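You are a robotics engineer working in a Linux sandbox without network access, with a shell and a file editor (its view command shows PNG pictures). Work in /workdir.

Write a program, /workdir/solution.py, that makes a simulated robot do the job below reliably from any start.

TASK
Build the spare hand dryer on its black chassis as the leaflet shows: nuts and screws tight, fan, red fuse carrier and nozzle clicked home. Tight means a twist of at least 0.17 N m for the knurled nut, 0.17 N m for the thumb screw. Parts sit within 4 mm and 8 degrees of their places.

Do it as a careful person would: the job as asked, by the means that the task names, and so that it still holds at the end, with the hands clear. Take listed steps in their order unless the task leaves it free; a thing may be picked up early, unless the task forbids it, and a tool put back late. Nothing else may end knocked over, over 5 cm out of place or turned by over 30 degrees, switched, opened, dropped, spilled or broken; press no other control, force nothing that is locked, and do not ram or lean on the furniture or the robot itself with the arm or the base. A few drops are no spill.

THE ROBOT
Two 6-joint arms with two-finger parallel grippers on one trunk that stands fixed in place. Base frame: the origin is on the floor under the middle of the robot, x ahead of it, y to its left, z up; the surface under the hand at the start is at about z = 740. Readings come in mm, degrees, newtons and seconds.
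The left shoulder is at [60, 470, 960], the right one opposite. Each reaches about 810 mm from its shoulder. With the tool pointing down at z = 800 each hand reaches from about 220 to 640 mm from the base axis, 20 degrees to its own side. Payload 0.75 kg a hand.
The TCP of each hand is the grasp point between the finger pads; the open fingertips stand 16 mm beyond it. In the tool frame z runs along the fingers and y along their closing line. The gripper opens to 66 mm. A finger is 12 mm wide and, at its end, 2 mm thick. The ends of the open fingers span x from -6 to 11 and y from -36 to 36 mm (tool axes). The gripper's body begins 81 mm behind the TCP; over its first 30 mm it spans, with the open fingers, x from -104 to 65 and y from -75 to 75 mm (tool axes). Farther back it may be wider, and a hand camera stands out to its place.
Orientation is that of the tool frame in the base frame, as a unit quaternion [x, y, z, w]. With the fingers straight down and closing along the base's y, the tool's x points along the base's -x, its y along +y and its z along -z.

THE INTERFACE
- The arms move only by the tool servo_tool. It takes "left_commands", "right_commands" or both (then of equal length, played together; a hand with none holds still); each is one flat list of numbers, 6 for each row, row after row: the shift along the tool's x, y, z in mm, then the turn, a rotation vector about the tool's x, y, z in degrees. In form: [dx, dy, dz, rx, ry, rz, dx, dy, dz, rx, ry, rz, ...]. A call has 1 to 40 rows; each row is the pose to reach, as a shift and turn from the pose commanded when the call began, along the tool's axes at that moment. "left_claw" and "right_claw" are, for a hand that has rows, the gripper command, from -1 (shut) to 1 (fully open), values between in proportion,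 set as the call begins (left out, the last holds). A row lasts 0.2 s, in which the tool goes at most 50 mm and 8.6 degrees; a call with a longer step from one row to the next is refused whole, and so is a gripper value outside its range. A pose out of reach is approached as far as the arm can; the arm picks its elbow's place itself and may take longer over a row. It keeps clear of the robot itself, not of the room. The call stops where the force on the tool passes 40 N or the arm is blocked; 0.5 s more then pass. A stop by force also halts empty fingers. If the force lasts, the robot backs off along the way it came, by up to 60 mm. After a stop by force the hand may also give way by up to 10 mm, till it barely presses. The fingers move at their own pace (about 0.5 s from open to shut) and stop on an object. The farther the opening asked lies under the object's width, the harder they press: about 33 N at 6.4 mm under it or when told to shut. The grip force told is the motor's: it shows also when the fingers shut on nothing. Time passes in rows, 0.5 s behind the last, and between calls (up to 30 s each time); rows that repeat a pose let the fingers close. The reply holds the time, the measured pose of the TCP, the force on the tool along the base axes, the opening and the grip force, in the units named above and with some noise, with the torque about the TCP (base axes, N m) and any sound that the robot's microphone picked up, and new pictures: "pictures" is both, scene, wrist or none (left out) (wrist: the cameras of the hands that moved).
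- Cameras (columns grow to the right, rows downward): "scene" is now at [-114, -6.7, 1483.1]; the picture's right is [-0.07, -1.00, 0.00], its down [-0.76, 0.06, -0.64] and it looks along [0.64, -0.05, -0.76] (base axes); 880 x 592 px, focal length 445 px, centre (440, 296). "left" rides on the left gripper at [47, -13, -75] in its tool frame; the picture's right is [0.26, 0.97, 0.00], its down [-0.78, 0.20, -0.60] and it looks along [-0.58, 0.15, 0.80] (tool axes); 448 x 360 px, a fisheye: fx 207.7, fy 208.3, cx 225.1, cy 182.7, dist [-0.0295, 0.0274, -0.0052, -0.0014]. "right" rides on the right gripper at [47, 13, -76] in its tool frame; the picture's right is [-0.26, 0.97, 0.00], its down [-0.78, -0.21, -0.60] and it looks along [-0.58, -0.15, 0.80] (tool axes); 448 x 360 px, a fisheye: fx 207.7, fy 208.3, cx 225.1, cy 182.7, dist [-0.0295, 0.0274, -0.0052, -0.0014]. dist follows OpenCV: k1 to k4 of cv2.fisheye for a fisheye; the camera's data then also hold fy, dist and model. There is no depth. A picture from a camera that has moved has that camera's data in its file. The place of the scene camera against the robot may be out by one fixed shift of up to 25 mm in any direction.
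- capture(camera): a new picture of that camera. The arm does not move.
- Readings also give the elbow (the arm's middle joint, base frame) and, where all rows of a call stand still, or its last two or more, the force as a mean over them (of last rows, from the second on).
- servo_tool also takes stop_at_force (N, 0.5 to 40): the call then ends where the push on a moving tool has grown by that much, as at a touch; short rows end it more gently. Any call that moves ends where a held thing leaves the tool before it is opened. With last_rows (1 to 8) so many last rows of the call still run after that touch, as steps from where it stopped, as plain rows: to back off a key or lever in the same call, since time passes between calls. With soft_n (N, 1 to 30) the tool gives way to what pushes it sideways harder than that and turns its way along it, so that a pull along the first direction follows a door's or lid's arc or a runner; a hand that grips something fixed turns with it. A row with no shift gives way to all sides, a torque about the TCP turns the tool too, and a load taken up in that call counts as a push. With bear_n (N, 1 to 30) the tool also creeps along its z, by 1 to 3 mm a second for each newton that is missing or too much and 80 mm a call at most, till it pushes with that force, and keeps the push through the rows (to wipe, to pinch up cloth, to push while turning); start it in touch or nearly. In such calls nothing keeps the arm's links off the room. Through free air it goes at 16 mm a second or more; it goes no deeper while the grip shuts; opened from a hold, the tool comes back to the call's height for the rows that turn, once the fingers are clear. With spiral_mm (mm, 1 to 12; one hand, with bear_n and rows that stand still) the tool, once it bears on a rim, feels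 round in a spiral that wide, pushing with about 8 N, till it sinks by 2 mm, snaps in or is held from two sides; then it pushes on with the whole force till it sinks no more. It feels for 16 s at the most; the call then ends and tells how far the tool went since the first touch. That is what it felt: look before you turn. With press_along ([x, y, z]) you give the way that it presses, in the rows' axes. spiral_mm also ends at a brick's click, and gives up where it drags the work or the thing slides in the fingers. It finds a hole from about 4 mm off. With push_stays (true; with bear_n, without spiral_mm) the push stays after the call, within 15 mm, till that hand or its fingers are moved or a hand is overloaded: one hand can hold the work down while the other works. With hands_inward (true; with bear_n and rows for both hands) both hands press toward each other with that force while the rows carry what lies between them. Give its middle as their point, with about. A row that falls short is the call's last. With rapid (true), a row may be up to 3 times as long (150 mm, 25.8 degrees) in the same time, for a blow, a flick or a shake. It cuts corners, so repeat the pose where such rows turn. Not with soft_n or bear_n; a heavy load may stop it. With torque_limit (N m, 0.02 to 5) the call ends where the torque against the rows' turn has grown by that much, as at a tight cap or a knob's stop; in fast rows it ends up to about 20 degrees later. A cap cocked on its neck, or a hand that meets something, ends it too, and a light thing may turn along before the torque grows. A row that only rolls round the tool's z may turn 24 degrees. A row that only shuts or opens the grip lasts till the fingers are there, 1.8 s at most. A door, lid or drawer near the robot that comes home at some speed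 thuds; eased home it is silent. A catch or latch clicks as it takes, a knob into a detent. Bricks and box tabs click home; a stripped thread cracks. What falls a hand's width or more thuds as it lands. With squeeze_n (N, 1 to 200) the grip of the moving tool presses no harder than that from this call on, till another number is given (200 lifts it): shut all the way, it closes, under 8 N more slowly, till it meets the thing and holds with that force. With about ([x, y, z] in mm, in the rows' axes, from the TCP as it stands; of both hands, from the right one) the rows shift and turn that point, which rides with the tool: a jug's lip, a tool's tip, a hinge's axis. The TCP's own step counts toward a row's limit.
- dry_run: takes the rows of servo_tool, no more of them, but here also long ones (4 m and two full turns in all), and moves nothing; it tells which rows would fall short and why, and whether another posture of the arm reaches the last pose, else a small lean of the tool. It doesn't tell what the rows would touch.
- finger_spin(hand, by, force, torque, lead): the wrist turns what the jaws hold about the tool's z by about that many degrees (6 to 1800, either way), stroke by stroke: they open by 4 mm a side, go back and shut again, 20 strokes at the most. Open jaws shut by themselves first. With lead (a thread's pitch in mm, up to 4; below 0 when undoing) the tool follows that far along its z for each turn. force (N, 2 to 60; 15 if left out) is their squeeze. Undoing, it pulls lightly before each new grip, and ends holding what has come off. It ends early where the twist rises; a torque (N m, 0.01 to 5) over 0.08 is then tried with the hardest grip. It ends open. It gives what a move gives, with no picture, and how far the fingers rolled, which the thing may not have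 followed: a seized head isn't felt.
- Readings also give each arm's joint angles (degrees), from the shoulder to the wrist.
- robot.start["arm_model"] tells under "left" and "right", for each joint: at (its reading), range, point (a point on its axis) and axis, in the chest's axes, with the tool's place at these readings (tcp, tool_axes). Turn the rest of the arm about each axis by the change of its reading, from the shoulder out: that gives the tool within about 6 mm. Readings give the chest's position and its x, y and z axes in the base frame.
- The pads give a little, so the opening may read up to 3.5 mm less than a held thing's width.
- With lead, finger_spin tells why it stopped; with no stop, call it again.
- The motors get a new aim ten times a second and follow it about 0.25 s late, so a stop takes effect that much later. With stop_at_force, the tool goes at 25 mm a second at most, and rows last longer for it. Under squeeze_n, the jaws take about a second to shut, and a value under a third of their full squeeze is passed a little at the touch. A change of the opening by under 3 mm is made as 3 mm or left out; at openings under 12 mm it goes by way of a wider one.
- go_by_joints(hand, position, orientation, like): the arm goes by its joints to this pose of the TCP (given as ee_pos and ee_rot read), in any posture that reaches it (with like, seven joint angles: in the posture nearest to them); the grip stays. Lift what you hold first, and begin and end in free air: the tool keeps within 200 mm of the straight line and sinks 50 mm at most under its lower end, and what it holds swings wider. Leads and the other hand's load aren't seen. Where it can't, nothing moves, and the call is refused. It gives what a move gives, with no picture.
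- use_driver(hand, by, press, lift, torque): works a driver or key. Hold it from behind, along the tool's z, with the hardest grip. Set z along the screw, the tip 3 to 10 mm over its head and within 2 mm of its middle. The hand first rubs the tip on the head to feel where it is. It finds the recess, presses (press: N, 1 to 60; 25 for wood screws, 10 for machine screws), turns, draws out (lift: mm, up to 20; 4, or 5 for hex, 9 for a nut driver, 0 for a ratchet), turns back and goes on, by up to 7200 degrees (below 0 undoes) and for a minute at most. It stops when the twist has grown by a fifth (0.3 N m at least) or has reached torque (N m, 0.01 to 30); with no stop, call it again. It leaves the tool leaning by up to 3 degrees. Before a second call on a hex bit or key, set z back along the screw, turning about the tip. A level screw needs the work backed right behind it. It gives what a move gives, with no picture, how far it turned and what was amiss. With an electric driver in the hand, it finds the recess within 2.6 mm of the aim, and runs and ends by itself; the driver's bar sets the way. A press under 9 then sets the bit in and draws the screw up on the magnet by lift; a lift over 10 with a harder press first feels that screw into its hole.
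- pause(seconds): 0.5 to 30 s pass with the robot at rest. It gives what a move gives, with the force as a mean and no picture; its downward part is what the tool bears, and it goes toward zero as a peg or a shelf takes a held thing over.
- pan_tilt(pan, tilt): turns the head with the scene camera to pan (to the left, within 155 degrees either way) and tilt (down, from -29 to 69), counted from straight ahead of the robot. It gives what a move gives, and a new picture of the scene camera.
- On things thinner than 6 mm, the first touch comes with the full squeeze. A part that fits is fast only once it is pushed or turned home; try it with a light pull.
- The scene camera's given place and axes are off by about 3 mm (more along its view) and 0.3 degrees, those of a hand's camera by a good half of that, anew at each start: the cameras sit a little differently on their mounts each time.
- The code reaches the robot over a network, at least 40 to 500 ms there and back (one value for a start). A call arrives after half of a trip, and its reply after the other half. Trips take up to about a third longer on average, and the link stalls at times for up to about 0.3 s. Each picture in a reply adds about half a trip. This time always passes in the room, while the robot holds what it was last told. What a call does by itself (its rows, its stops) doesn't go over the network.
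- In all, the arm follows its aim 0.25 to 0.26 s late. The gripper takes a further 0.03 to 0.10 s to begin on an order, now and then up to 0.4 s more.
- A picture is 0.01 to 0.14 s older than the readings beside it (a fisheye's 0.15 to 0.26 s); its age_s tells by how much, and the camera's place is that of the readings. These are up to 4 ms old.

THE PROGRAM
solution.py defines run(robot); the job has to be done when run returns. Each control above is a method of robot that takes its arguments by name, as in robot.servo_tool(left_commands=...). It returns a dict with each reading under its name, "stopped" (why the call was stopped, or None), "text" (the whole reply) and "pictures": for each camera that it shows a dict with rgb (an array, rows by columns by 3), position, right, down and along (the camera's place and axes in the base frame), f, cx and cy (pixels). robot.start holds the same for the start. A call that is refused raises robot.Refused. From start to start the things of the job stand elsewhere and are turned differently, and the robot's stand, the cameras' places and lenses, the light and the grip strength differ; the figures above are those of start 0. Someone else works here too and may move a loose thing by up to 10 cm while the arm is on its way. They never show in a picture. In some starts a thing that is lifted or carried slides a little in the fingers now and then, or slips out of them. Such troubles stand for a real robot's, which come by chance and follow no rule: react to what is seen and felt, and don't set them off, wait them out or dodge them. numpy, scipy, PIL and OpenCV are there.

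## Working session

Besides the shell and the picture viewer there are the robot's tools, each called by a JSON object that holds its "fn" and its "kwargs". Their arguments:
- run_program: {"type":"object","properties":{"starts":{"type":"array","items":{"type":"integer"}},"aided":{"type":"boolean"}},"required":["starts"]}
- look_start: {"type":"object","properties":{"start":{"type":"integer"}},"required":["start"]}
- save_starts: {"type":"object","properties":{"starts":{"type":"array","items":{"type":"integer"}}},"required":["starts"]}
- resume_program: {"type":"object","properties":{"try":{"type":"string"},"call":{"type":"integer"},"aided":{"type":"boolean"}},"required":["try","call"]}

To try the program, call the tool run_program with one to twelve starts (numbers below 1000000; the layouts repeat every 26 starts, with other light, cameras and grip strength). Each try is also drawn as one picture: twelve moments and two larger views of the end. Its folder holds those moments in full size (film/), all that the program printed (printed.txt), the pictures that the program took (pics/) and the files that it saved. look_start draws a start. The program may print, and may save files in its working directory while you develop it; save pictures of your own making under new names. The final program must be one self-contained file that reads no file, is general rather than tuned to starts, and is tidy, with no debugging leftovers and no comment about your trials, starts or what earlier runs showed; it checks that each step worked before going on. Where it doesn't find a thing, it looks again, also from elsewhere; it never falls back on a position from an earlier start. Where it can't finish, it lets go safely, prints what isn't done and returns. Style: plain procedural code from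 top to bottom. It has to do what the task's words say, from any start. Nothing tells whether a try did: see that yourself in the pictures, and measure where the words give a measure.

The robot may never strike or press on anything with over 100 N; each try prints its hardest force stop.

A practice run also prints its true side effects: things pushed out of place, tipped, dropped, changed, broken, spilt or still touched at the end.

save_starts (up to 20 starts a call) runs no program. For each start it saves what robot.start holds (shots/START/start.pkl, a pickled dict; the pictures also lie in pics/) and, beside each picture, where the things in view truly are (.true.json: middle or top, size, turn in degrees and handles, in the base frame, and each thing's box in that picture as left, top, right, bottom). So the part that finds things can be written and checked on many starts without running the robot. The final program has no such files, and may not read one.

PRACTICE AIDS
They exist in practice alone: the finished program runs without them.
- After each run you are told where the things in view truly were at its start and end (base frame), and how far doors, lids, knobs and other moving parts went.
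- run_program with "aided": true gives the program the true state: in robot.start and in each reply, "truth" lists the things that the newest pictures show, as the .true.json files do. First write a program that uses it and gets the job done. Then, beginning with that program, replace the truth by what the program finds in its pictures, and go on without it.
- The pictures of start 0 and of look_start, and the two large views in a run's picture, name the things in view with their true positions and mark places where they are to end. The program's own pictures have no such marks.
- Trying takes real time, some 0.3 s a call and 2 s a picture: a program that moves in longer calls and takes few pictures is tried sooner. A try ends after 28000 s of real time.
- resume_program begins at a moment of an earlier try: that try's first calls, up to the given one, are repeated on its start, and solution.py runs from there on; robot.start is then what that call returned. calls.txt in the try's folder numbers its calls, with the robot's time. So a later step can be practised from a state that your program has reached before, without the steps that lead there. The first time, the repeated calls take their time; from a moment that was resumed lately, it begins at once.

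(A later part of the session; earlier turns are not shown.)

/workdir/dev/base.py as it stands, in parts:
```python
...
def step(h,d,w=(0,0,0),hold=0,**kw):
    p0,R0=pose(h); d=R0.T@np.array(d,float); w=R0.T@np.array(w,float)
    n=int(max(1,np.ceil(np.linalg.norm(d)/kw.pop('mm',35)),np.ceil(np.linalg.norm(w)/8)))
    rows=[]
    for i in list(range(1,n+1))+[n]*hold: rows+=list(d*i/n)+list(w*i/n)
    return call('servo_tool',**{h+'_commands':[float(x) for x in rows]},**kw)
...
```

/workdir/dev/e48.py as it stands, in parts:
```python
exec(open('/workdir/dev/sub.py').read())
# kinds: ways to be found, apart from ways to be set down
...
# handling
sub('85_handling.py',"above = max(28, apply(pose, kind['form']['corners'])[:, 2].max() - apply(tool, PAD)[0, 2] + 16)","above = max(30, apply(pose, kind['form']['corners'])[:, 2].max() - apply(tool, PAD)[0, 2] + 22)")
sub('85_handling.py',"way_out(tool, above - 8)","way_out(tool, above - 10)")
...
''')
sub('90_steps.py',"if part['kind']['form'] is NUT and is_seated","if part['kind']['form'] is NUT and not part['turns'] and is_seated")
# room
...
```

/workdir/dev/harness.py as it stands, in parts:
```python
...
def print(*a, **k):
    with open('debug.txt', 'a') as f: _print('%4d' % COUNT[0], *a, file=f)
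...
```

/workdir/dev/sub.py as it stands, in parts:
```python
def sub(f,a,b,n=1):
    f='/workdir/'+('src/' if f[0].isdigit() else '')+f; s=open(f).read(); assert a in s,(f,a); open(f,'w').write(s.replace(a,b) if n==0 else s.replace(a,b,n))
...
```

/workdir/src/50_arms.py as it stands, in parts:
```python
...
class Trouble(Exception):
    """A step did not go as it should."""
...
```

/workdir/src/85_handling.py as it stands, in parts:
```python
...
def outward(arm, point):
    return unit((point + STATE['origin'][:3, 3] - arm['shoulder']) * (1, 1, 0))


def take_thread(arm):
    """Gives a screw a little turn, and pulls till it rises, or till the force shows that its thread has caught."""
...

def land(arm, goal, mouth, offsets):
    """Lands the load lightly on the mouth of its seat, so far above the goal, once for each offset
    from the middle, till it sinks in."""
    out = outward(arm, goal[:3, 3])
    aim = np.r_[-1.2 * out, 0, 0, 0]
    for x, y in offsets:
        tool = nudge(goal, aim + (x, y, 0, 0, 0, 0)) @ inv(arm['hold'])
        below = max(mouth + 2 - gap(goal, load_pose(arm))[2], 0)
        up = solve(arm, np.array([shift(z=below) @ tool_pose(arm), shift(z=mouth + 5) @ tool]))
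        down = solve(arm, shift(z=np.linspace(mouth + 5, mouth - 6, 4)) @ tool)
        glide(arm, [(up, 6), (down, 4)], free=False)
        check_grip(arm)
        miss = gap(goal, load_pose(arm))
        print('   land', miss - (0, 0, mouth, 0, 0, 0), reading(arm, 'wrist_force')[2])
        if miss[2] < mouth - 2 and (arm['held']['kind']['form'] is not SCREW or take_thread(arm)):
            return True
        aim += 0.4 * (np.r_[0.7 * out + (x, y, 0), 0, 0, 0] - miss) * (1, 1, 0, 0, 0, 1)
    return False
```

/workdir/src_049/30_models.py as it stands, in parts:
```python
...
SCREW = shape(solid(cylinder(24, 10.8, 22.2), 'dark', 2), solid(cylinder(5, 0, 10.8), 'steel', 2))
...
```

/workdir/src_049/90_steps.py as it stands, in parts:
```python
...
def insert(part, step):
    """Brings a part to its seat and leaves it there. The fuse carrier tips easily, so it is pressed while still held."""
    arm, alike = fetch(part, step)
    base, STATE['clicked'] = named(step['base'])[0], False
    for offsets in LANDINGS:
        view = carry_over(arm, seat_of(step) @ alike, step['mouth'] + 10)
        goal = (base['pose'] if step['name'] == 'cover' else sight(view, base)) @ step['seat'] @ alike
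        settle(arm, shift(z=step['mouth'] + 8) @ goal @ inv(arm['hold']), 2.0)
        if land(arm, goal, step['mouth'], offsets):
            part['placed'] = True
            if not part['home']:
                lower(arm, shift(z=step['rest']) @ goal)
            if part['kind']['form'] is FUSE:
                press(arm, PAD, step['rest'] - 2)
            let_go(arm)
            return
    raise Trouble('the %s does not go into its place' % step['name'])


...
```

```bash
cd /workdir; cat > dev/l1.py <<'EOF'
import glob,re,sys,numpy as np
for d in sorted(glob.glob('runs/04[6-9]_*')+glob.glob('runs/05*_*')):
    try: L=open(d+'/debug.txt').read().splitlines()
    except: continue
    cur=[]
    for l in L:
        m=re.search(r'land \[(.*?)\] (\S+)',l)
        if m:
            v=np.array(m.group(1).split(),float); cur.append((round(v[2],1),round(float(m.group(2)))))
        if 'Trouble' in l and cur: cur.append('T')
        if 'Done:' in l:
            z=[c for c in cur if c!='T']
            if len(z)>=4 or any(c[0]>3 for c in z): print(d[5:],l.split('Done:')[1],cur)
            cur=[]
EOF
python3 dev/l1.py
```

```text
046_start209  thumb screw. [(np.float64(-1.7), 5), (np.float64(-1.4), 5), (np.float64(-1.7), 6), (np.float64(-1.7), 6), (np.float64(-2.6), 5)]
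046_start211  knurled nut. [(np.float64(1.2), 6), (np.float64(1.3), 6), (np.float64(0.2), 9), (np.float64(-3.7), 5), 'T', 'T']
046_start213  knurled nut. [(np.float64(2.3), 6), (np.float64(2.0), 10), (np.float64(2.2), 6), (np.float64(0.8), 6), (np.float64(2.1), 10), (np.float64(1.4), 10), (np.float64(-2.7), 4), 'T', 'T', 'T', 'T', 'T']
046_start213  knurled nut. [(np.float64(0.9), 7), (np.float64(0.9), 8), (np.float64(0.7), 7), (np.float64(0.9), 8), (np.float64(-4.4), 4)]
046_start213  fuse carrier. [(np.float64(2.0), 13), (np.float64(2.6), 14), (np.float64(1.4), 16), (np.float64(1.6), 16), (np.float64(2.3), 14), (np.float64(2.0), 14), (np.float64(1.5), 11), (np.float64(-0.5), 9), (np.float64(-0.5), 9), (np.float64(1.8), 11), (np.float64(1.8), 14), (np.float64(-1.0), 11), (np.float64(-0.7), 10), (np.float64(-0.9), 10), (np.float64(-1.0), 13), (np.float64(1.2), 16), (np.float64(1.8), 13), (np.float64(1.0), 10), (np.float64(1.7), 13), (np.float64(-0.4), 7), (np.float64(-1.0), 9), (np.float64(1.7), 14), (np.float64(1.7), 12), (np.float64(-1.3), 10), (np.float64(-0.7), 7), (np.float64(0.8), 13), (np.float64(-2.1), 14), 'T', 'T', 'T']
046_start213  thumb screw. [(np.float64(-0.1), 5), (np.float64(-0.3), 5), (np.float64(0.0), 6), (np.float64(-1.0), 5), (np.float64(-0.1), 8), (np.float64(-0.4), 6), (np.float64(-0.3), 6), (np.float64(0.0), 6), (np.float64(0.0), 6), (np.float64(-0.6), 6), (np.float64(0.1), 6), (np.float64(0.2), 7), (np.float64(-0.6), 7), (np.float64(0.1), 6), (np.float64(0.2), 7), (np.float64(-3.4), 6)]
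046_start219  thumb screw. [(np.float64(0.6), 3), (np.float64(-1.0), 2), (np.float64(-0.6), 3), (np.float64(-2.3), 3), 'T']
046_start221  thumb screw. [(np.float64(-1.4), 12), (np.float64(-1.5), 12), (np.float64(-1.6), 10), (np.float64(-1.4), 11), (np.float64(-1.5), 10), (np.float64(-1.6), 11), (np.float64(-1.4), 9), (np.float64(-1.7), 11), (np.float64(-1.7), 12), (np.float64(-1.7), 10), (np.float64(-1.4), 11), (np.float64(-1.5), 11), (np.float64(-1.2), 12), (np.float64(-1.4), 10), (np.float64(-1.4), 9), (np.float64(-1.3), 12), (np.float64(0.1), 14), (np.float64(-0.7), 13), (np.float64(-4.0), 10)]
046_start224  heater cassette. [(np.float64(-0.5), 8), (np.float64(-0.6), 10), (np.float64(-0.7), 9), (np.float64(-0.8), 8), (np.float64(-0.8), 7), (np.float64(-0.7), 8), (np.float64(-0.5), 8), (np.float64(-0.5), 6), (np.float64(-0.6), 7), (np.float64(-3.6), 4)]
046_start229  knurled nut. [(np.float64(1.0), 8), (np.float64(0.1), 7), (np.float64(0.1), 6), (np.float64(-3.6), 3), 'T', 'T', 'T', 'T', 'T']
046_start229  thumb screw. [(np.float64(-3.0), 8), (np.float64(-2.8), 8), (np.float64(-2.9), 8), (np.float64(-3.1), 5), (np.float64(0.9), 6), (np.float64(0.6), 7), (np.float64(-2.0), 5), (np.float64(-3.1), 4)]
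046_start230  air filter. [(np.float64(2.3), 14), (np.float64(2.0), 17), (np.float64(3.2), 14), (np.float64(-4.4), 5)]
046_start233  heater cassette. [(np.float64(-1.6), 6), (np.float64(-1.7), 8), (np.float64(-2.1), 8), (np.float64(-4.9), 3)]
047_start237  knurled nut. [(np.float64(1.8), 9), (np.float64(1.8), 8), (np.float64(1.7), 7), (np.float64(1.2), 8), (np.float64(1.5), 10), (np.float64(1.5), 10), (np.float64(1.2), 9), (np.float64(-3.7), 4)]
047_start237  fuse carrier. [(np.float64(-0.7), 12), (np.float64(-0.7), 11), (np.float64(2.8), 12), (np.float64(-1.0), 10), (np.float64(2.0), 13), (np.float64(-0.5), 9), (np.float64(-0.9), 10), (np.float64(2.3), 13), (np.float64(-0.6), 9), (np.float64(-0.5), 8), (np.float64(-1.1), 11), (np.float64(-1.0), 11), (np.float64(-1.2), 12), (np.float64(-1.0), 13), (np.float64(1.5), 14), (np.float64(0.3), 15), (np.float64(0.5), 14), (np.float64(0.7), 12), (np.float64(0.8), 12), (np.float64(0.6), 14), (np.float64(0.4), 14), (np.float64(-0.1), 14), (np.float64(4.2), 16), (np.float64(1.0), 10), (np.float64(4.9), 18), (np.float64(4.7), 17), (np.float64(3.5), 17), (np.float64(4.8), 16), 'T', (np.float64(-3.3), 7)]
047_start237  capacitor. [(np.float64(1.0), 3), (np.float64(0.6), 4), (np.float64(-0.7), 3), (np.float64(0.2), 3), (np.float64(-2.7), 2)]
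047_start237  thumb screw. [(np.float64(-0.3), 6), (np.float64(-0.9), 6), (np.float64(-2.8), 3), (np.float64(-2.0), 4), (np.float64(-4.4), 3), (np.float64(-3.4), 4), (np.float64(-2.9), 4)]
047_start242  capacitor. [(np.float64(1.8), 8), (np.float64(-0.2), 10), (np.float64(1.0), 10), (np.float64(0.2), 10), (np.float64(1.6), 8), (np.float64(0.1), 6), (np.float64(1.7), 6), (np.float64(-0.1), 6), (np.float64(2.2), 5), (np.float64(-5.7), 5)]
047_start242  cover. [(np.float64(-1.6), 4), (np.float64(2.2), 11), (np.float64(1.8), 12), (np.float64(1.3), 10), (np.float64(-5.7), 0)]
047_start242  thumb screw. [(np.float64(-2.8), 9), (np.float64(-3.0), 9), (np.float64(-2.8), 10), (np.float64(-3.2), 10), (np.float64(-2.4), 6), (np.float64(-2.6), 6), (np.float64(-2.4), 7), (np.float64(-2.6), 8), (np.float64(-2.3), 7), (np.float64(-2.6), 6), (np.float64(-2.3), 9), (np.float64(-2.7), 7), (np.float64(-2.4), 10), (np.float64(-2.5), 9), (np.float64(-2.5), 7), (np.float64(-2.5), 10), (np.float64(-2.4), 7), (np.float64(-2.3), 9), (np.float64(-2.5), 8), (np.float64(-2.1), 7), (np.float64(-2.5), 8), (np.float64(-2.5), 9), (np.float64(-2.4), 8), (np.float64(-2.1), 8), (np.float64(-2.2), 8), (np.float64(-2.3), 10), (np.float64(-2.4), 10), (np.float64(-2.1), 11), 'T', 'T', (np.float64(-1.3), 8), (np.float64(-1.4), 8), (np.float64(-1.4), 9), (np.float64(-2.1), 7), (np.float64(-1.9), 8), (np.float64(-1.2), 6), (np.float64(-1.3), 8), (np.float64(-1.3), 7), (np.float64(-1.2), 9), (np.float64(-1.4), 9), (np.float64(-1.4), 10), (np.float64(-1.4), 10), (np.float64(-1.4), 9), (np.float64(-1.5), 8), (np.float64(-2.3), 7), (np.float64(-1.4), 8), (np.float64(-1.5), 6), (np.float64(-1.3), 9), (np.float64(-1.4), 9), (np.float64(-1.2), 10), (np.float64(-1.8), 6), (np.float64(-1.7), 8), (np.float64(-1.6), 8), (np.float64(-1.3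), 10), (np.float64(-1.1), 10), (np.float64(-1.3), 10), (np.float64(-1.4), 8), (np.float64(-2.2), 10), 'T', (np.float64(-2.9), 7)]
047_start247  thumb screw. [(np.float64(-3.2), 4), (np.float64(-2.8), 5), (np.float64(-3.2), 9), (np.float64(-3.2), 10), 'T', 'T', 'T', 'T', 'T', 'T', 'T', 'T', 'T', 'T']
047_start248  thumb screw. [(np.float64(-4.4), 5), (np.float64(-4.5), 4), (np.float64(-3.4), 3), (np.float64(-4.2), 4), (np.float64(-3.4), 6)]
047_start251  fan wheel. [(np.float64(-1.2), 5), (np.float64(-0.1), 6), (np.float64(-0.1), 6), (np.float64(-1.5), 5), (np.float64(-2.2), 4)]
047_start253  motor mount. [(np.float64(0.4), 10), (np.float64(0.1), 10), (np.float64(0.4), 9), (np.float64(1.3), 8), (np.float64(-5.8), 5)]
047_start253  motor mount. [(np.float64(0.7), 11), (np.float64(0.7), 8), (np.float64(0.1), 10), (np.float64(1.1), 8), (np.float64(-9.8), 4)]
047_start253  motor. [(np.float64(1.0), 5), (np.float64(1.1), 2), (np.float64(-1.7), 2), (np.float64(-0.0), 2), (np.float64(0.1), 0), (np.float64(0.5), 3), (np.float64(0.4), 4), (np.float64(1.1), 2), (np.float64(0.7), 4), (np.float64(0.9), 4), (np.float64(0.1), 2), (np.float64(0.4), 1), (np.float64(0.9), 5), (np.float64(0.6), 6), (np.float64(-0.4), 3), (np.float64(-0.9), 3), (np.float64(-0.2), 4), (np.float64(0.2), 3), (np.float64(0.7), 5), (np.float64(0.6), 6), (np.float64(0.3), 6), (np.float64(-1.7), 6), (np.float64(2.2), 4), (np.float64(0.4), 3), (np.float64(0.0), 3), (np.float64(-0.2), 4), (np.float64(-1.6), 6), (np.float64(2.4), 4), 'T', (np.float64(-4.8), 1)]
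047_start253  knurled nut. [(np.float64(-1.6), 8), (np.float64(-1.5), 7), (np.float64(-1.4), 6), (np.float64(-1.6), 8), (np.float64(-1.5), 8), (np.float64(2.6), 8), (np.float64(-1.7), 7), (np.float64(2.2), 8), (np.float64(-1.6), 5), (np.float64(-1.8), 6), (np.float64(2.0), 8), (np.float64(-1.8), 5), (np.float64(-1.7), 7), (np.float64(-1.7), 6), (np.float64(1.9), 8), (np.float64(-1.9), 4), (np.float64(-2.0), 6)]
047_start253  air filter. [(np.float64(-1.0), 9), (np.float64(-1.1), 6), (np.float64(-0.3), 5), (np.float64(-0.7), 6), (np.float64(-4.2), 5)]
047_start254  motor mount. [(np.float64(1.0), 10), (np.float64(0.9), 10), (np.float64(1.0), 11), (np.float64(0.4), 10), (np.float64(0.9), 12), (np.float64(0.9), 10), (np.float64(0.9), 8), (np.float64(0.9), 11), (np.float64(-5.8), 3)]
047_start254  thumb screw. [(np.float64(-2.6), 6), (np.float64(0.7), 9), (np.float64(1.3), 7), (np.float64(-2.7), 5)]
047_start258  thumb screw. [(np.float64(-1.4), 9), (np.float64(-1.3), 8), (np.float64(-1.4), 8), (np.float64(-1.6), 10), (np.float64(2.0), 10), (np.float64(1.1), 8), (np.float64(-1.9), 6), (np.float64(-1.9), 7), (np.float64(-1.7), 8), (np.float64(1.0), 9), (np.float64(2.2), 8), (np.float64(-1.4), 7), (np.float64(-1.0), 8), (np.float64(-1.3), 8), (np.float64(-1.3), 8), (np.float64(2.2), 9), (np.float64(3.6), 7), (np.float64(2.4), 9), (np.float64(2.7), 7), (np.float64(2.3), 8), (np.float64(-0.3), 9), (np.float64(-0.4), 12), (np.float64(2.9), 7), (np.float64(-1.5), 8), (np.float64(0.7), 9), (np.float64(-1.1), 6), (np.float64(-1.7), 11), (np.float64(2.6), 8), 'T', (np.float64(-2.3), 6), (np.float64(-2.2), 8), (np.float64(-2.4), 12), (np.float64(-2.4), 12), (np.float64(1.8), 5), (np.float64(0.9), 5), (np.float64(-2.2), 6)]
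047_start259  knurled nut. [(np.float64(2.3), 5), (np.float64(2.4), 6), (np.float64(1.2), 6), (np.float64(2.6), 4), (np.float64(-2.7), 7)]
049_start260  thumb screw. [(np.float64(-0.1), 11), (np.float64(0.3), 12), (np.float64(-0.3), 10), (np.float64(-0.6), 10), (np.float64(0.4), 11), (np.float64(-1.4), 11), (np.float64(0.1), 9), (np.float64(-0.2), 12), (np.float64(0.2), 12), (np.float64(0.0), 12), (np.float64(2.4), 9), (np.float64(2.3), 7), (np.float64(2.5), 9), (np.float64(2.3), 8), (np.float64(1.8), 8), (np.float64(-0.0), 4), (np.float64(-4.4), 8), (np.float64(-5.1), 6), (np.float64(-5.5), 6), (np.float64(-5.4), 6), (np.float64(-5.1), 6), (np.float64(-5.1), 5), (np.float64(-3.0), 4), (np.float64(-2.8), 4), (np.float64(-3.0), 4), (np.float64(-2.9), 4), (np.float64(-2.5), 6), (np.float64(-3.2), 6), 'T', (np.float64(-3.7), 7)]
049_start262  motor mount. [(np.float64(-0.7), 7), (np.float64(-1.7), 4), (np.float64(-1.7), 5), (np.float64(-0.9), 6), (np.float64(-1.4), 6), (np.float64(-6.9), 4)]
049_start264  motor. [(np.float64(3.6), 5), (np.float64(0.8), 5), (np.float64(0.2), 3), (np.float64(0.3), 4), (np.float64(0.8), 4), (np.float64(1.6), 3), (np.float64(-0.3), 3), (np.float64(-3.7), 2)]
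049_start267  knurled nut. [(np.float64(1.5), 7), (np.float64(0.3), 5), (np.float64(-1.6), 4), (np.float64(-3.5), 4)]
049_start267  fan wheel. [(np.float64(-1.1), 5), (np.float64(-0.6), 5), (np.float64(-0.7), 3), (np.float64(-4.2), 1), 'T']
049_start267  thumb screw. [(np.float64(1.4), 12), (np.float64(1.9), 12), (np.float64(0.6), 12), (np.float64(-2.4), 6)]
049_start269  motor mount. [(np.float64(1.2), 13), (np.float64(1.3), 11), (np.float64(0.2), 9), (np.float64(1.0), 12), (np.float64(1.1), 11), (np.float64(-3.7), 4)]
049_start269  air filter. [(np.float64(-0.3), 12), (np.float64(-1.2), 12), (np.float64(-1.8), 11), (np.float64(-2.1), 11), (np.float64(-6.1), 3)]
049_start270  fuse carrier. [(np.float64(-1.3), 10), (np.float64(-1.6), 11), (np.float64(-1.5), 11), (np.float64(-1.3), 10), (np.float64(-1.4), 12), (np.float64(-1.4), 12), (np.float64(-1.2), 10), (np.float64(-1.3), 11), (np.float64(-1.1), 10), (np.float64(-1.6), 11), (np.float64(-1.6), 12), (np.float64(-1.5), 11), (np.float64(-1.3), 9), (np.float64(1.6), 14), (np.float64(-1.2), 10), (np.float64(-1.6), 12), (np.float64(0.9), 14), (np.float64(1.2), 14), (np.float64(-0.5), 7), (np.float64(-1.2), 9), (np.float64(1.6), 11), (np.float64(-1.7), 12), (np.float64(2.0), 12), (np.float64(-1.4), 8), (np.float64(-0.8), 7), (np.float64(1.6), 11), (np.float64(-1.6), 9), (np.float64(1.2), 12), 'T', (np.float64(-3.0), 7)]
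049_start272  thumb screw. [(np.float64(-1.6), 9), (np.float64(-1.5), 8), (np.float64(-1.6), 6), (np.float64(-1.7), 11), (np.float64(1.5), 7), (np.float64(-2.2), 7)]
049_start273  knurled nut. [(np.float64(0.6), 8), (np.float64(1.6), 8), (np.float64(1.8), 6), (np.float64(0.3), 7), (np.float64(-3.9), 4)]
049_start275  motor. [(np.float64(5.2), 1), (np.float64(1.8), 0), (np.float64(3.6), 1), (np.float64(2.6), 1), (np.float64(-0.2), 4), (np.float64(-4.8), 0)]
049_start275  thumb screw. [(np.float64(-1.5), 4), (np.float64(-0.4), 3), (np.float64(-0.6), 4), (np.float64(0.1), 5), (np.float64(-0.1), 4), (np.float64(-0.0), 5), (np.float64(-0.3), 5), (np.float64(-0.7), 4), (np.float64(-2.2), 4)]
049_start278  knurled nut. [(np.float64(0.4), 8), (np.float64(0.2), 8), (np.float64(-0.2), 6), (np.float64(-4.0), 4)]
049_start278  fan wheel. [(np.float64(-0.9), 11), (np.float64(0.7), 9), (np.float64(-0.1), 11), (np.float64(-6.5), 4)]
049_start278  fuse carrier. [(np.float64(-1.8), 8), (np.float64(-2.0), 8), (np.float64(0.1), 10), (np.float64(-1.6), 8), (np.float64(1.0), 8), (np.float64(-1.3), 7), (np.float64(-0.8), 6), (np.float64(0.1), 8), (np.float64(-1.1), 6), (np.float64(-0.9), 6), (np.float64(0.4), 10), (np.float64(-1.6), 8), (np.float64(-1.8), 6), (np.float64(-1.8), 8), (np.float64(0.4), 9), (np.float64(-1.9), 8), (np.float64(-1.9), 8), (np.float64(0.4), 10), (np.float64(-1.5), 8), (np.float64(1.0), 11), (np.float64(-1.9), 7), (np.float64(-0.1), 11), (np.float64(-2.2), 9)]
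049_start279  knurled nut. [(np.float64(17.7), 28), (np.float64(17.4), 26), (np.float64(17.9), 25), (np.float64(18.4), 25), (np.float64(17.6), 27), (np.float64(18.9), 31), (np.float64(18.2), 28), (np.float64(19.5), 28), (np.float64(20.3), 26), (np.float64(20.8), 25), 'T', (np.float64(-3.7), 4)]
049_start279  fan wheel. [(np.float64(-1.1), 5), (np.float64(-1.0), 5), (np.float64(0.2), 7), (np.float64(-2.3), 4)]
```

```bash
cd /workdir; python3 - <<'EOF'
exec(open('/workdir/dev/sub.py').read())
sub('85_handling.py','''def land(arm, goal, mouth, offsets):
    """Lands the load lightly on the mouth of its seat, so far above the goal, once for each offset
    from the middle, till it sinks in."""
    out = outward(arm, goal[:3, 3])
''','''def land(arm, goal, step, offsets):
    """Lands the load lightly on the mouth of its seat, once for each offset from the middle, till it sinks in.
    Where it can sink only a little, that is judged from the highest landing."""
    out, mouth, rim = outward(arm, goal[:3, 3]), step['mouth'], step['mouth']
''')
sub('85_handling.py','''        if miss[2] < mouth - 2 and (arm['held']['kind']['form'] is not SCREW or take_thread(arm)):
            return True
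''','''        if miss[2] > mouth + 7:
            raise Trouble('the hand has met something on its way down')
        if miss[2] < rim - 2 and (arm['held']['kind']['form'] is not SCREW or take_thread(arm)):
            return True
        if mouth - step['rest'] < 5:
            rim = max(rim, miss[2] - 0.3)
''')
sub('90_steps.py',"land(arm, goal, step['mouth'], offsets)","land(arm, goal, step, offsets)")
EOF
cat src/10_geometry.py src/20_shapes.py src/30_models.py
```

```text
"""Builds the spare hand dryer on its chassis.

All places are in the world frame: the middle of the chassis on top of the grey board, x away
from the robot, y to its left, z up. Lengths are in mm, angles in degrees, poses 4 x 4 matrices.
"""
import cv2
import numpy as np
from scipy.spatial import ConvexHull
from scipy.spatial.transform import Rotation

EYE = np.eye(4)
inv = np.linalg.inv
norm = np.linalg.norm


# ---------------------------------------------------------------- geometry

def turn(axis, degrees):
    """Rotation about 'x', 'y' or 'z'; an array of angles gives an array of poses."""
    i, j = {'x': (1, 2), 'y': (2, 0), 'z': (0, 1)}[axis]
    pose = np.zeros(np.shape(degrees) + (4, 4)) + EYE
    pose[..., i, i] = pose[..., j, j] = np.cos(np.radians(degrees))
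    pose[..., j, i] = np.sin(np.radians(degrees))
    pose[..., i, j] = -pose[..., j, i]
    return pose


def shift(x=0.0, y=0.0, z=0.0):
    offset = np.stack(np.broadcast_arrays(x, y, z), -1)
    pose = np.zeros(offset.shape[:-1] + (4, 4)) + EYE
    pose[..., :3, 3] = offset
    return pose


def twist(vector):
    """The pose made of a shift and a rotation vector."""
    pose = shift(*vector[:3])
    pose[:3, :3] = Rotation.from_rotvec(vector[3:], degrees=True).as_matrix()
    return pose


def untwist(pose):
    spin = Rotation.from_matrix(pose[..., :3, :3]).as_rotvec(degrees=True)
    return np.concatenate([pose[..., :3, 3], spin], -1)


def nudge(pose, vector):
    """The pose shifted along, and turned on its spot about, the world's axes."""
    return shift(*pose[:3, 3]) @ twist(vector) @ shift(*-pose[:3, 3]) @ pose


def gap(pose, goal):
    """The nudge that takes a pose to the goal."""
    return np.r_[goal[:3, 3] - pose[:3, 3], untwist(goal @ inv(pose))[3:]]


def apply(pose, points):
    return np.asarray(points) @ np.swapaxes(pose[..., :3, :3], -1, -2) + pose[..., None, :3, 3]


def products(*factors):
    """Every product of one pose from each factor."""
    poses = EYE[None]
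    for factor in factors:
        poses = (poses[:, None] @ np.reshape(factor, (-1, 4, 4))).reshape(-1, 4, 4)
    return poses


def grid(*ranges):
    return np.stack(np.meshgrid(*ranges, indexing='ij'), -1).reshape(-1, len(ranges))


def unit(vectors):
    return vectors / (norm(vectors, axis=-1, keepdims=True) + 1e-9)


def angle_between(a, b):
    return np.degrees(np.arccos(np.clip((unit(np.asarray(a, float)) * unit(np.asarray(b, float))).sum(-1), -1, 1)))


# ---------------------------------------------------------------- shapes: sets of coloured convex solids

def cylinder(diameter, z0, z1, x=0.0, y=0.0):
    angles = np.radians(np.arange(0, 360, 15))
    ring = np.c_[np.cos(angles), np.sin(angles)] * diameter * 0.5025 + (x, y)
    return np.array([(*corner, z) for z in (z0, z1) for corner in ring])


def block(length, width, z0, z1, x=0.0, y=0.0, rounding=0.0):
    outline = []
    for quarter, (sx, sy) in enumerate([(1, 1), (-1, 1), (-1, -1), (1, -1)]):
        for angle in np.radians(90 * quarter + np.linspace(0, 90, 5 if rounding else 1)):
            outline.append((x + sx * (length / 2 - rounding) + rounding * np.cos(angle),
                            y + sy * (width / 2 - rounding) + rounding * np.sin(angle)))
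    return np.array([(*corner, z) for z in (z0, z1) for corner in outline])


def solid(corners, colour, spacing=3.0):
    """A convex solid, with points along its edges and points over its skin."""
    hull = ConvexHull(corners)
    normals = hull.equations[:, :3]
    creases = {}
    for face, (triangle, neighbours) in enumerate(zip(hull.simplices, hull.neighbors)):
        for k, other in enumerate(neighbours):
            if normals[face] @ normals[other] < 0.9999:
                creases[tuple(sorted(np.delete(triangle, k)))] = normals[face], normals[other]
    edges = []
    for (a, b), (face1, face2) in sorted(creases.items()):
        line = corners[b] - corners[a]
        count = int(norm(line) / spacing + 0.77) or 1
        for part in (np.arange(count) + 0.5) / count:
            edges.append([corners[a] + part * line, line / count, face1, face2])
    triangles = corners[hull.simplices]
    areas = norm(np.cross(triangles[:, 1] - triangles[:, 0], triangles[:, 2] - triangles[:, 0]), axis=1) / 2
    count = int(areas.sum() / (1.5 * spacing) ** 2) + 12
    faces = np.searchsorted(np.cumsum(areas), (np.arange(count) + 0.5) / count * areas.sum())
    weights = np.random.default_rng(0).dirichlet(np.ones(3), count)
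    return dict(corners=corners, planes=np.unique(hull.equations.round(5), axis=0), flat=False,
                edges=np.array(edges), dark=np.full(len(edges), colour == 'black'),
                skin=np.stack([(triangles[faces] * weights[..., None]).sum(1), normals[faces]], 1),
                area=np.full(count, areas.sum() / count), colour=np.full(count, colour, object))


def mark(corners, colour, facing=(0, 0, 1), spacing=3.0):
    """A hole, pocket or print on a face: the side of a thin solid that looks along facing."""
    piece = solid(corners, colour, spacing)
    rim = (piece['edges'][:, 2:] @ facing).max(1) > 0.8
    top = piece['skin'][:, 1] @ facing > 0.8
    edges = piece['edges'][rim]
    swap = edges[:, 3] @ facing > 0.8
    edges[swap] = edges[swap][:, [0, 1, 3, 2]]
    return dict(piece, flat=True, edges=edges, dark=piece['dark'][rim], skin=piece['skin'][top],
                area=piece['area'][top], colour=piece['colour'][top])


def end_marks(diameter, height, colour):
    return [mark(cylinder(diameter, height - 0.1, height), colour), mark(cylinder(diameter, 0, 0.1), colour, (0, 0, -1))]


def side_marks(length, thickness, z0, z1, colour, x=0.0):
    return [mark(block(length, 0.1, z0, z1, x, side * (thickness / 2 - 0.05)), colour, (0, side, 0)) for side in (1, -1)]


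def depth_in(planes, points):
    """How deep the points lie in a convex solid; negative outside."""
    return -(points @ planes[:, :3].T + planes[:, 3]).max(-1)


def shape(*pieces):
    """Joins solids and marks, leaving out what one of them buries of another."""
    joined = {key: [] for key in ('edges', 'dark', 'printed', 'skin', 'area', 'colour')}
    for piece in pieces:
        edges, skin = np.ones(len(piece['edges']), bool), np.ones(len(piece['skin']), bool)
        for other in pieces:
            if other is not piece and not (piece['flat'] and not other['flat']):
                edges &= depth_in(other['planes'], piece['edges'][:, 0]) < 0.2
                skin &= depth_in(other['planes'], piece['skin'][:, 0] + 0.02 * piece['skin'][:, 1]) < -0.1 * other['flat']
        joined['printed'].append(np.full(edges.sum(), piece['flat']))
        for key in ('edges', 'dark'):
            joined[key].append(piece[key][edges])
        for key in ('skin', 'area', 'colour'):
            joined[key].append(piece[key][skin])
    bodies = [piece for piece in pieces if not piece['flat']]
    return dict({key: np.concatenate(value) for key, value in joined.items()},
                hulls=[body['planes'] for body in bodies], solids=[body['corners'] for body in bodies],
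                corners=np.vstack([body['corners'] for body in bodies]))


def surface_points(corners, spacing):
    piece = solid(corners, 'any', spacing)
    sharp = (piece['edges'][:, 2] * piece['edges'][:, 3]).sum(1) < 0.85
    return np.vstack([corners, piece['edges'][sharp, 0], piece['skin'][:, 0]])


def lattice(corners, spacing):
    """Points in even rows over a block, but for its face towards -z."""
    low, high = corners.min(0), corners.max(0)
    points = grid(*[np.linspace(a, b, int((b - a) / spacing) + 2) for a, b in zip(low, high)])
    return points[(points == high).any(1) | (points == low)[:, :2].any(1)]


def hidden(points, eye, hulls):
    """Which points lie behind one of the convex solids, seen from the eye."""
    rays = points - eye
    end = 1 - 0.4 / norm(rays, axis=1)
    behind = np.zeros(len(points), bool)
    for planes in hulls:
        slope = rays @ planes[:, :3].T + 1e-9
        cut = (-planes[:, 3] - 0.2 - planes[:, :3] @ eye) / slope
        behind |= np.where(slope < 0, cut, 0).max(1) < np.minimum(np.where(slope > 0, cut, 1).min(1), end)
    return behind


# ---------------------------------------------------------------- what the things look like

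TONE = np.array([[1 / 3, 1 / 3, 1 / 3], [0.7, -0.7, 0], [0.35, 0.35, -0.7]], np.float32).T
COLOUR_WEIGHT = 0.15
# For each colour: its worth, and the middle and the reach of its lightness, hue and saturation.
ANY = 1e3
COLOURS = {
    'black': (1.0, (-1.8, 0, 0), (1.25, ANY, 0.4)), 'dark': (1.0, (-1.8, 0, 0), (1.3, ANY, 0.4)),
    'brass': (1.0, (0, 72, 0.95), (ANY, 12, 0.6)), 'orange': (1.0, (0, 52, 1.05), (ANY, 14, 0.7)),
    'red': (1.0, (0, 30, 1.1), (ANY, 12, 0.87)), 'tan': (1.0, (-0.3, 67, 0.35), (0.9, 18, 0.18)),
    'purple': (1.0, (0, -52, 0.5), (ANY, 28, 0.36)), 'blue': (1.0, (0, -120, 0.6), (ANY, 24, 0.43)),
    'green': (1.0, (0, 158, 0.8), (ANY, 30, 0.65)), 'wood': (1.0, (-0.3, 60, 0.6), (0.9, 14, 0.33)),
    'label': (3.0, (0, 75, 0.9), (ANY, 14, 0.55)), 'contact': (3.0, (0, 68, 0.7), (ANY, 20, 0.55)),
    'silver': (2.0, (0, 0, 0), (ANY, ANY, 0.22)), 'grille': (0.5, (-1.2, 0, 0.15), (0.65, ANY, 0.25)),
    'pleats': (0.5, (-0.3, 0, 0), (0.6, ANY, 0.2)), 'white': (0.1, (0.4, 0, 0), (0.28, ANY, 0.2))}

DECK = 15.3
STUDS = [(46.0, 58.0), (46.0, -58.0)]
POSTS = [(86.0, 69.0), (-86.0, -69.0)]
CHASSIS = shape(
    solid(block(200.3, 170.4, 1.1, DECK, rounding=10), 'black', 5),
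    *[solid(cylinder(4.6, DECK, 43, *stud), 'steel', 4) for stud in STUDS],
    *[solid(cylinder(12, DECK, 92, *post), 'steel', 4) for post in POSTS],
    mark(block(23.7, 73.7, DECK - 0.1, DECK, -32.2, 0), 'black'),
    mark(block(17.7, 63.7, DECK - 0.1, DECK, -76.2, 0), 'black'),
    mark(block(61.7, 19.7, DECK - 0.1, DECK, -28.2, -66), 'black'),
    mark(block(17.7, 31.7, DECK - 0.1, DECK, -68.2, 60), 'black'),
    mark(cylinder(27.7, DECK - 0.1, DECK, -14.2, 62), 'black'))
BOARD = shape(solid(block(340, 780, -9, 0, -35, 0, rounding=12), 'board', 10))
BACKDROP = shape(solid(block(150, 440, -9, 340, 275, 10), 'paper', 100), solid(block(200, 600, -9, 100, 250, -480), 'cloth', 100))
HOLDER = shape(solid(block(30, 90, 0, 14, rounding=4), 'wood'))

# Each part stands upright in its own frame, with the origin under its middle.
MOUNT = shape(solid(cylinder(19.6, 0, 12), 'black', 2), *end_marks(6.9, 12, 'black'))
MOTOR = shape(
    solid(block(139.5, 29.5, 0, 3.2, rounding=8), 'steel'),
    solid(np.vstack([cylinder(43.8, 3.2, 32.3), cylinder(40.8, 33, 33.8)[24:]]), 'steel'),
    solid(cylinder(11.5, 33.7, 35.1), 'brass', 2),
    solid(cylinder(4.7, 35.1, 49.4), 'steel', 2),
    solid(cylinder(44.2, 12, 27)[[4, 5, 6, 7, 8, 28, 29, 30, 31, 32]], 'label'),
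    *[mark(cylinder(6.7, 3.1, 3.2, x), 'hole', spacing=2) for x in (58, -58)])
NUT = shape(solid(cylinder(22.5, 0, 14), 'brass', 2), *end_marks(5.8, 14, 'black'))
FAN = shape(
    solid(cylinder(55.8, 0, 18.6), 'orange'),
    mark(cylinder(42.6, 18.5, 18.6), 'orange'),
    mark(cylinder(13.7, 15.6, 15.7), 'orange'),
    mark(cylinder(4.6, 15.6, 15.7), 'hole'))
FILTER = shape(solid(block(57.3, 15.7, 0, 55.8), 'blue'), *side_marks(49.2, 15.7, 10.8, 52, 'pleats'))
HEATER = shape(solid(block(69.4, 19.7, 0, 55.7), 'tan'), *side_marks(56.1, 19.7, 15.2, 50.4, 'grille'))
FUSE = shape(solid(block(27.7, 13.4, 0, 27.8), 'red', 2),
             *side_marks(6, 13.4, 1.9, 8.8, 'contact', 8), *side_marks(6, 13.4, 1.9, 8.8, 'contact', -8))
CAPACITOR = shape(solid(cylinder(23.6, 0, 50.5), 'purple'), mark(cylinder(19.6, 50.4, 51.6), 'silver'))
SENSOR = shape(solid(block(59.7, 13.9, 0, 12.4), 'white'), solid(block(55.5, 2.7, 12.4, 54.8), 'green'),
               solid(block(23.9, 8.9, 36, 49.2), 'dark'))
COVER = shape(
    solid(block(208, 177.8, 0, 88.6, rounding=12), 'white', 6),
    solid(cylinder(44.8, 91.6, 107, -36), 'white'),
    mark(cylinder(37.3, 106.9, 107, -36), 'black'),
    mark(block(11.3, 28.8, 91.5, 91.6, -80.3, rounding=2), 'black'),
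    *[mark(cylinder(7.4, 91.5, 91.6, *post), 'black', spacing=2) for post in POSTS])
SCREW = shape(solid(cylinder(24, 10.8, 22.2), 'dark', 2), solid(cylinder(5, 0, 10.8), 'steel', 2))
NOZZLE = shape(solid(cylinder(53.3, 0, 26), 'chrome'),
               *[mark(block(2 * np.sqrt(23.2 ** 2 - y ** 2), 3.7, 25.9, 26, 0, y), 'black') for y in np.arange(-3.5, 4) * 5.9])

# The gripper in its tool frame; a finger's y counts outward from its inner face.
FINGER_TIP = np.array([(x, y, 15.0) for x in (-1.0, 8.9) for y in (-0.1, 1.0)]
                      + [(x, y, -15.0) for x in (-14.6, 13.8) for y in (4.3, 17.8)])
FINGER_BLADE = np.array([(x, y, z) for xs, ys, z in [((-14.6, 13.8), (4.3, 17.8), -15.0), ((-28, 20), (8, 28), -50)]
                         for x in xs for y in ys])
FINGER_ROOT = np.array([(x, y, z) for y in (7.0, 30.0) for x, z in
                        [(18, -38), (26, -42), (29, -50), (27, -58), (20, -66), (20, -85), (-28, -85), (-28, -50)]])
HAND_BODY = [block(68, 158, -109, -77, -5), block(43, 74, -104, -58, 47), block(83, 58, -139, -88, -67),
             cylinder(84, -235, -105)]


def fingers(opening, pieces=(FINGER_TIP, FINGER_BLADE, FINGER_ROOT)):
    return [(piece + (0, opening / 2, 0)) * (1, side, 1) for side in (1, -1) for piece in pieces]


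FINGER_POINTS = np.vstack([surface_points(FINGER_TIP, 5), surface_points(FINGER_BLADE, 8),
                           surface_points(FINGER_ROOT, 14)])
BODY_POINTS = np.vstack([lattice(corners, 12) for corners in HAND_BODY[:3]] + [surface_points(HAND_BODY[3], 18)])


def hand_points(opening):
    return np.vstack(fingers(opening, [FINGER_POINTS]) + [BODY_POINTS])
```

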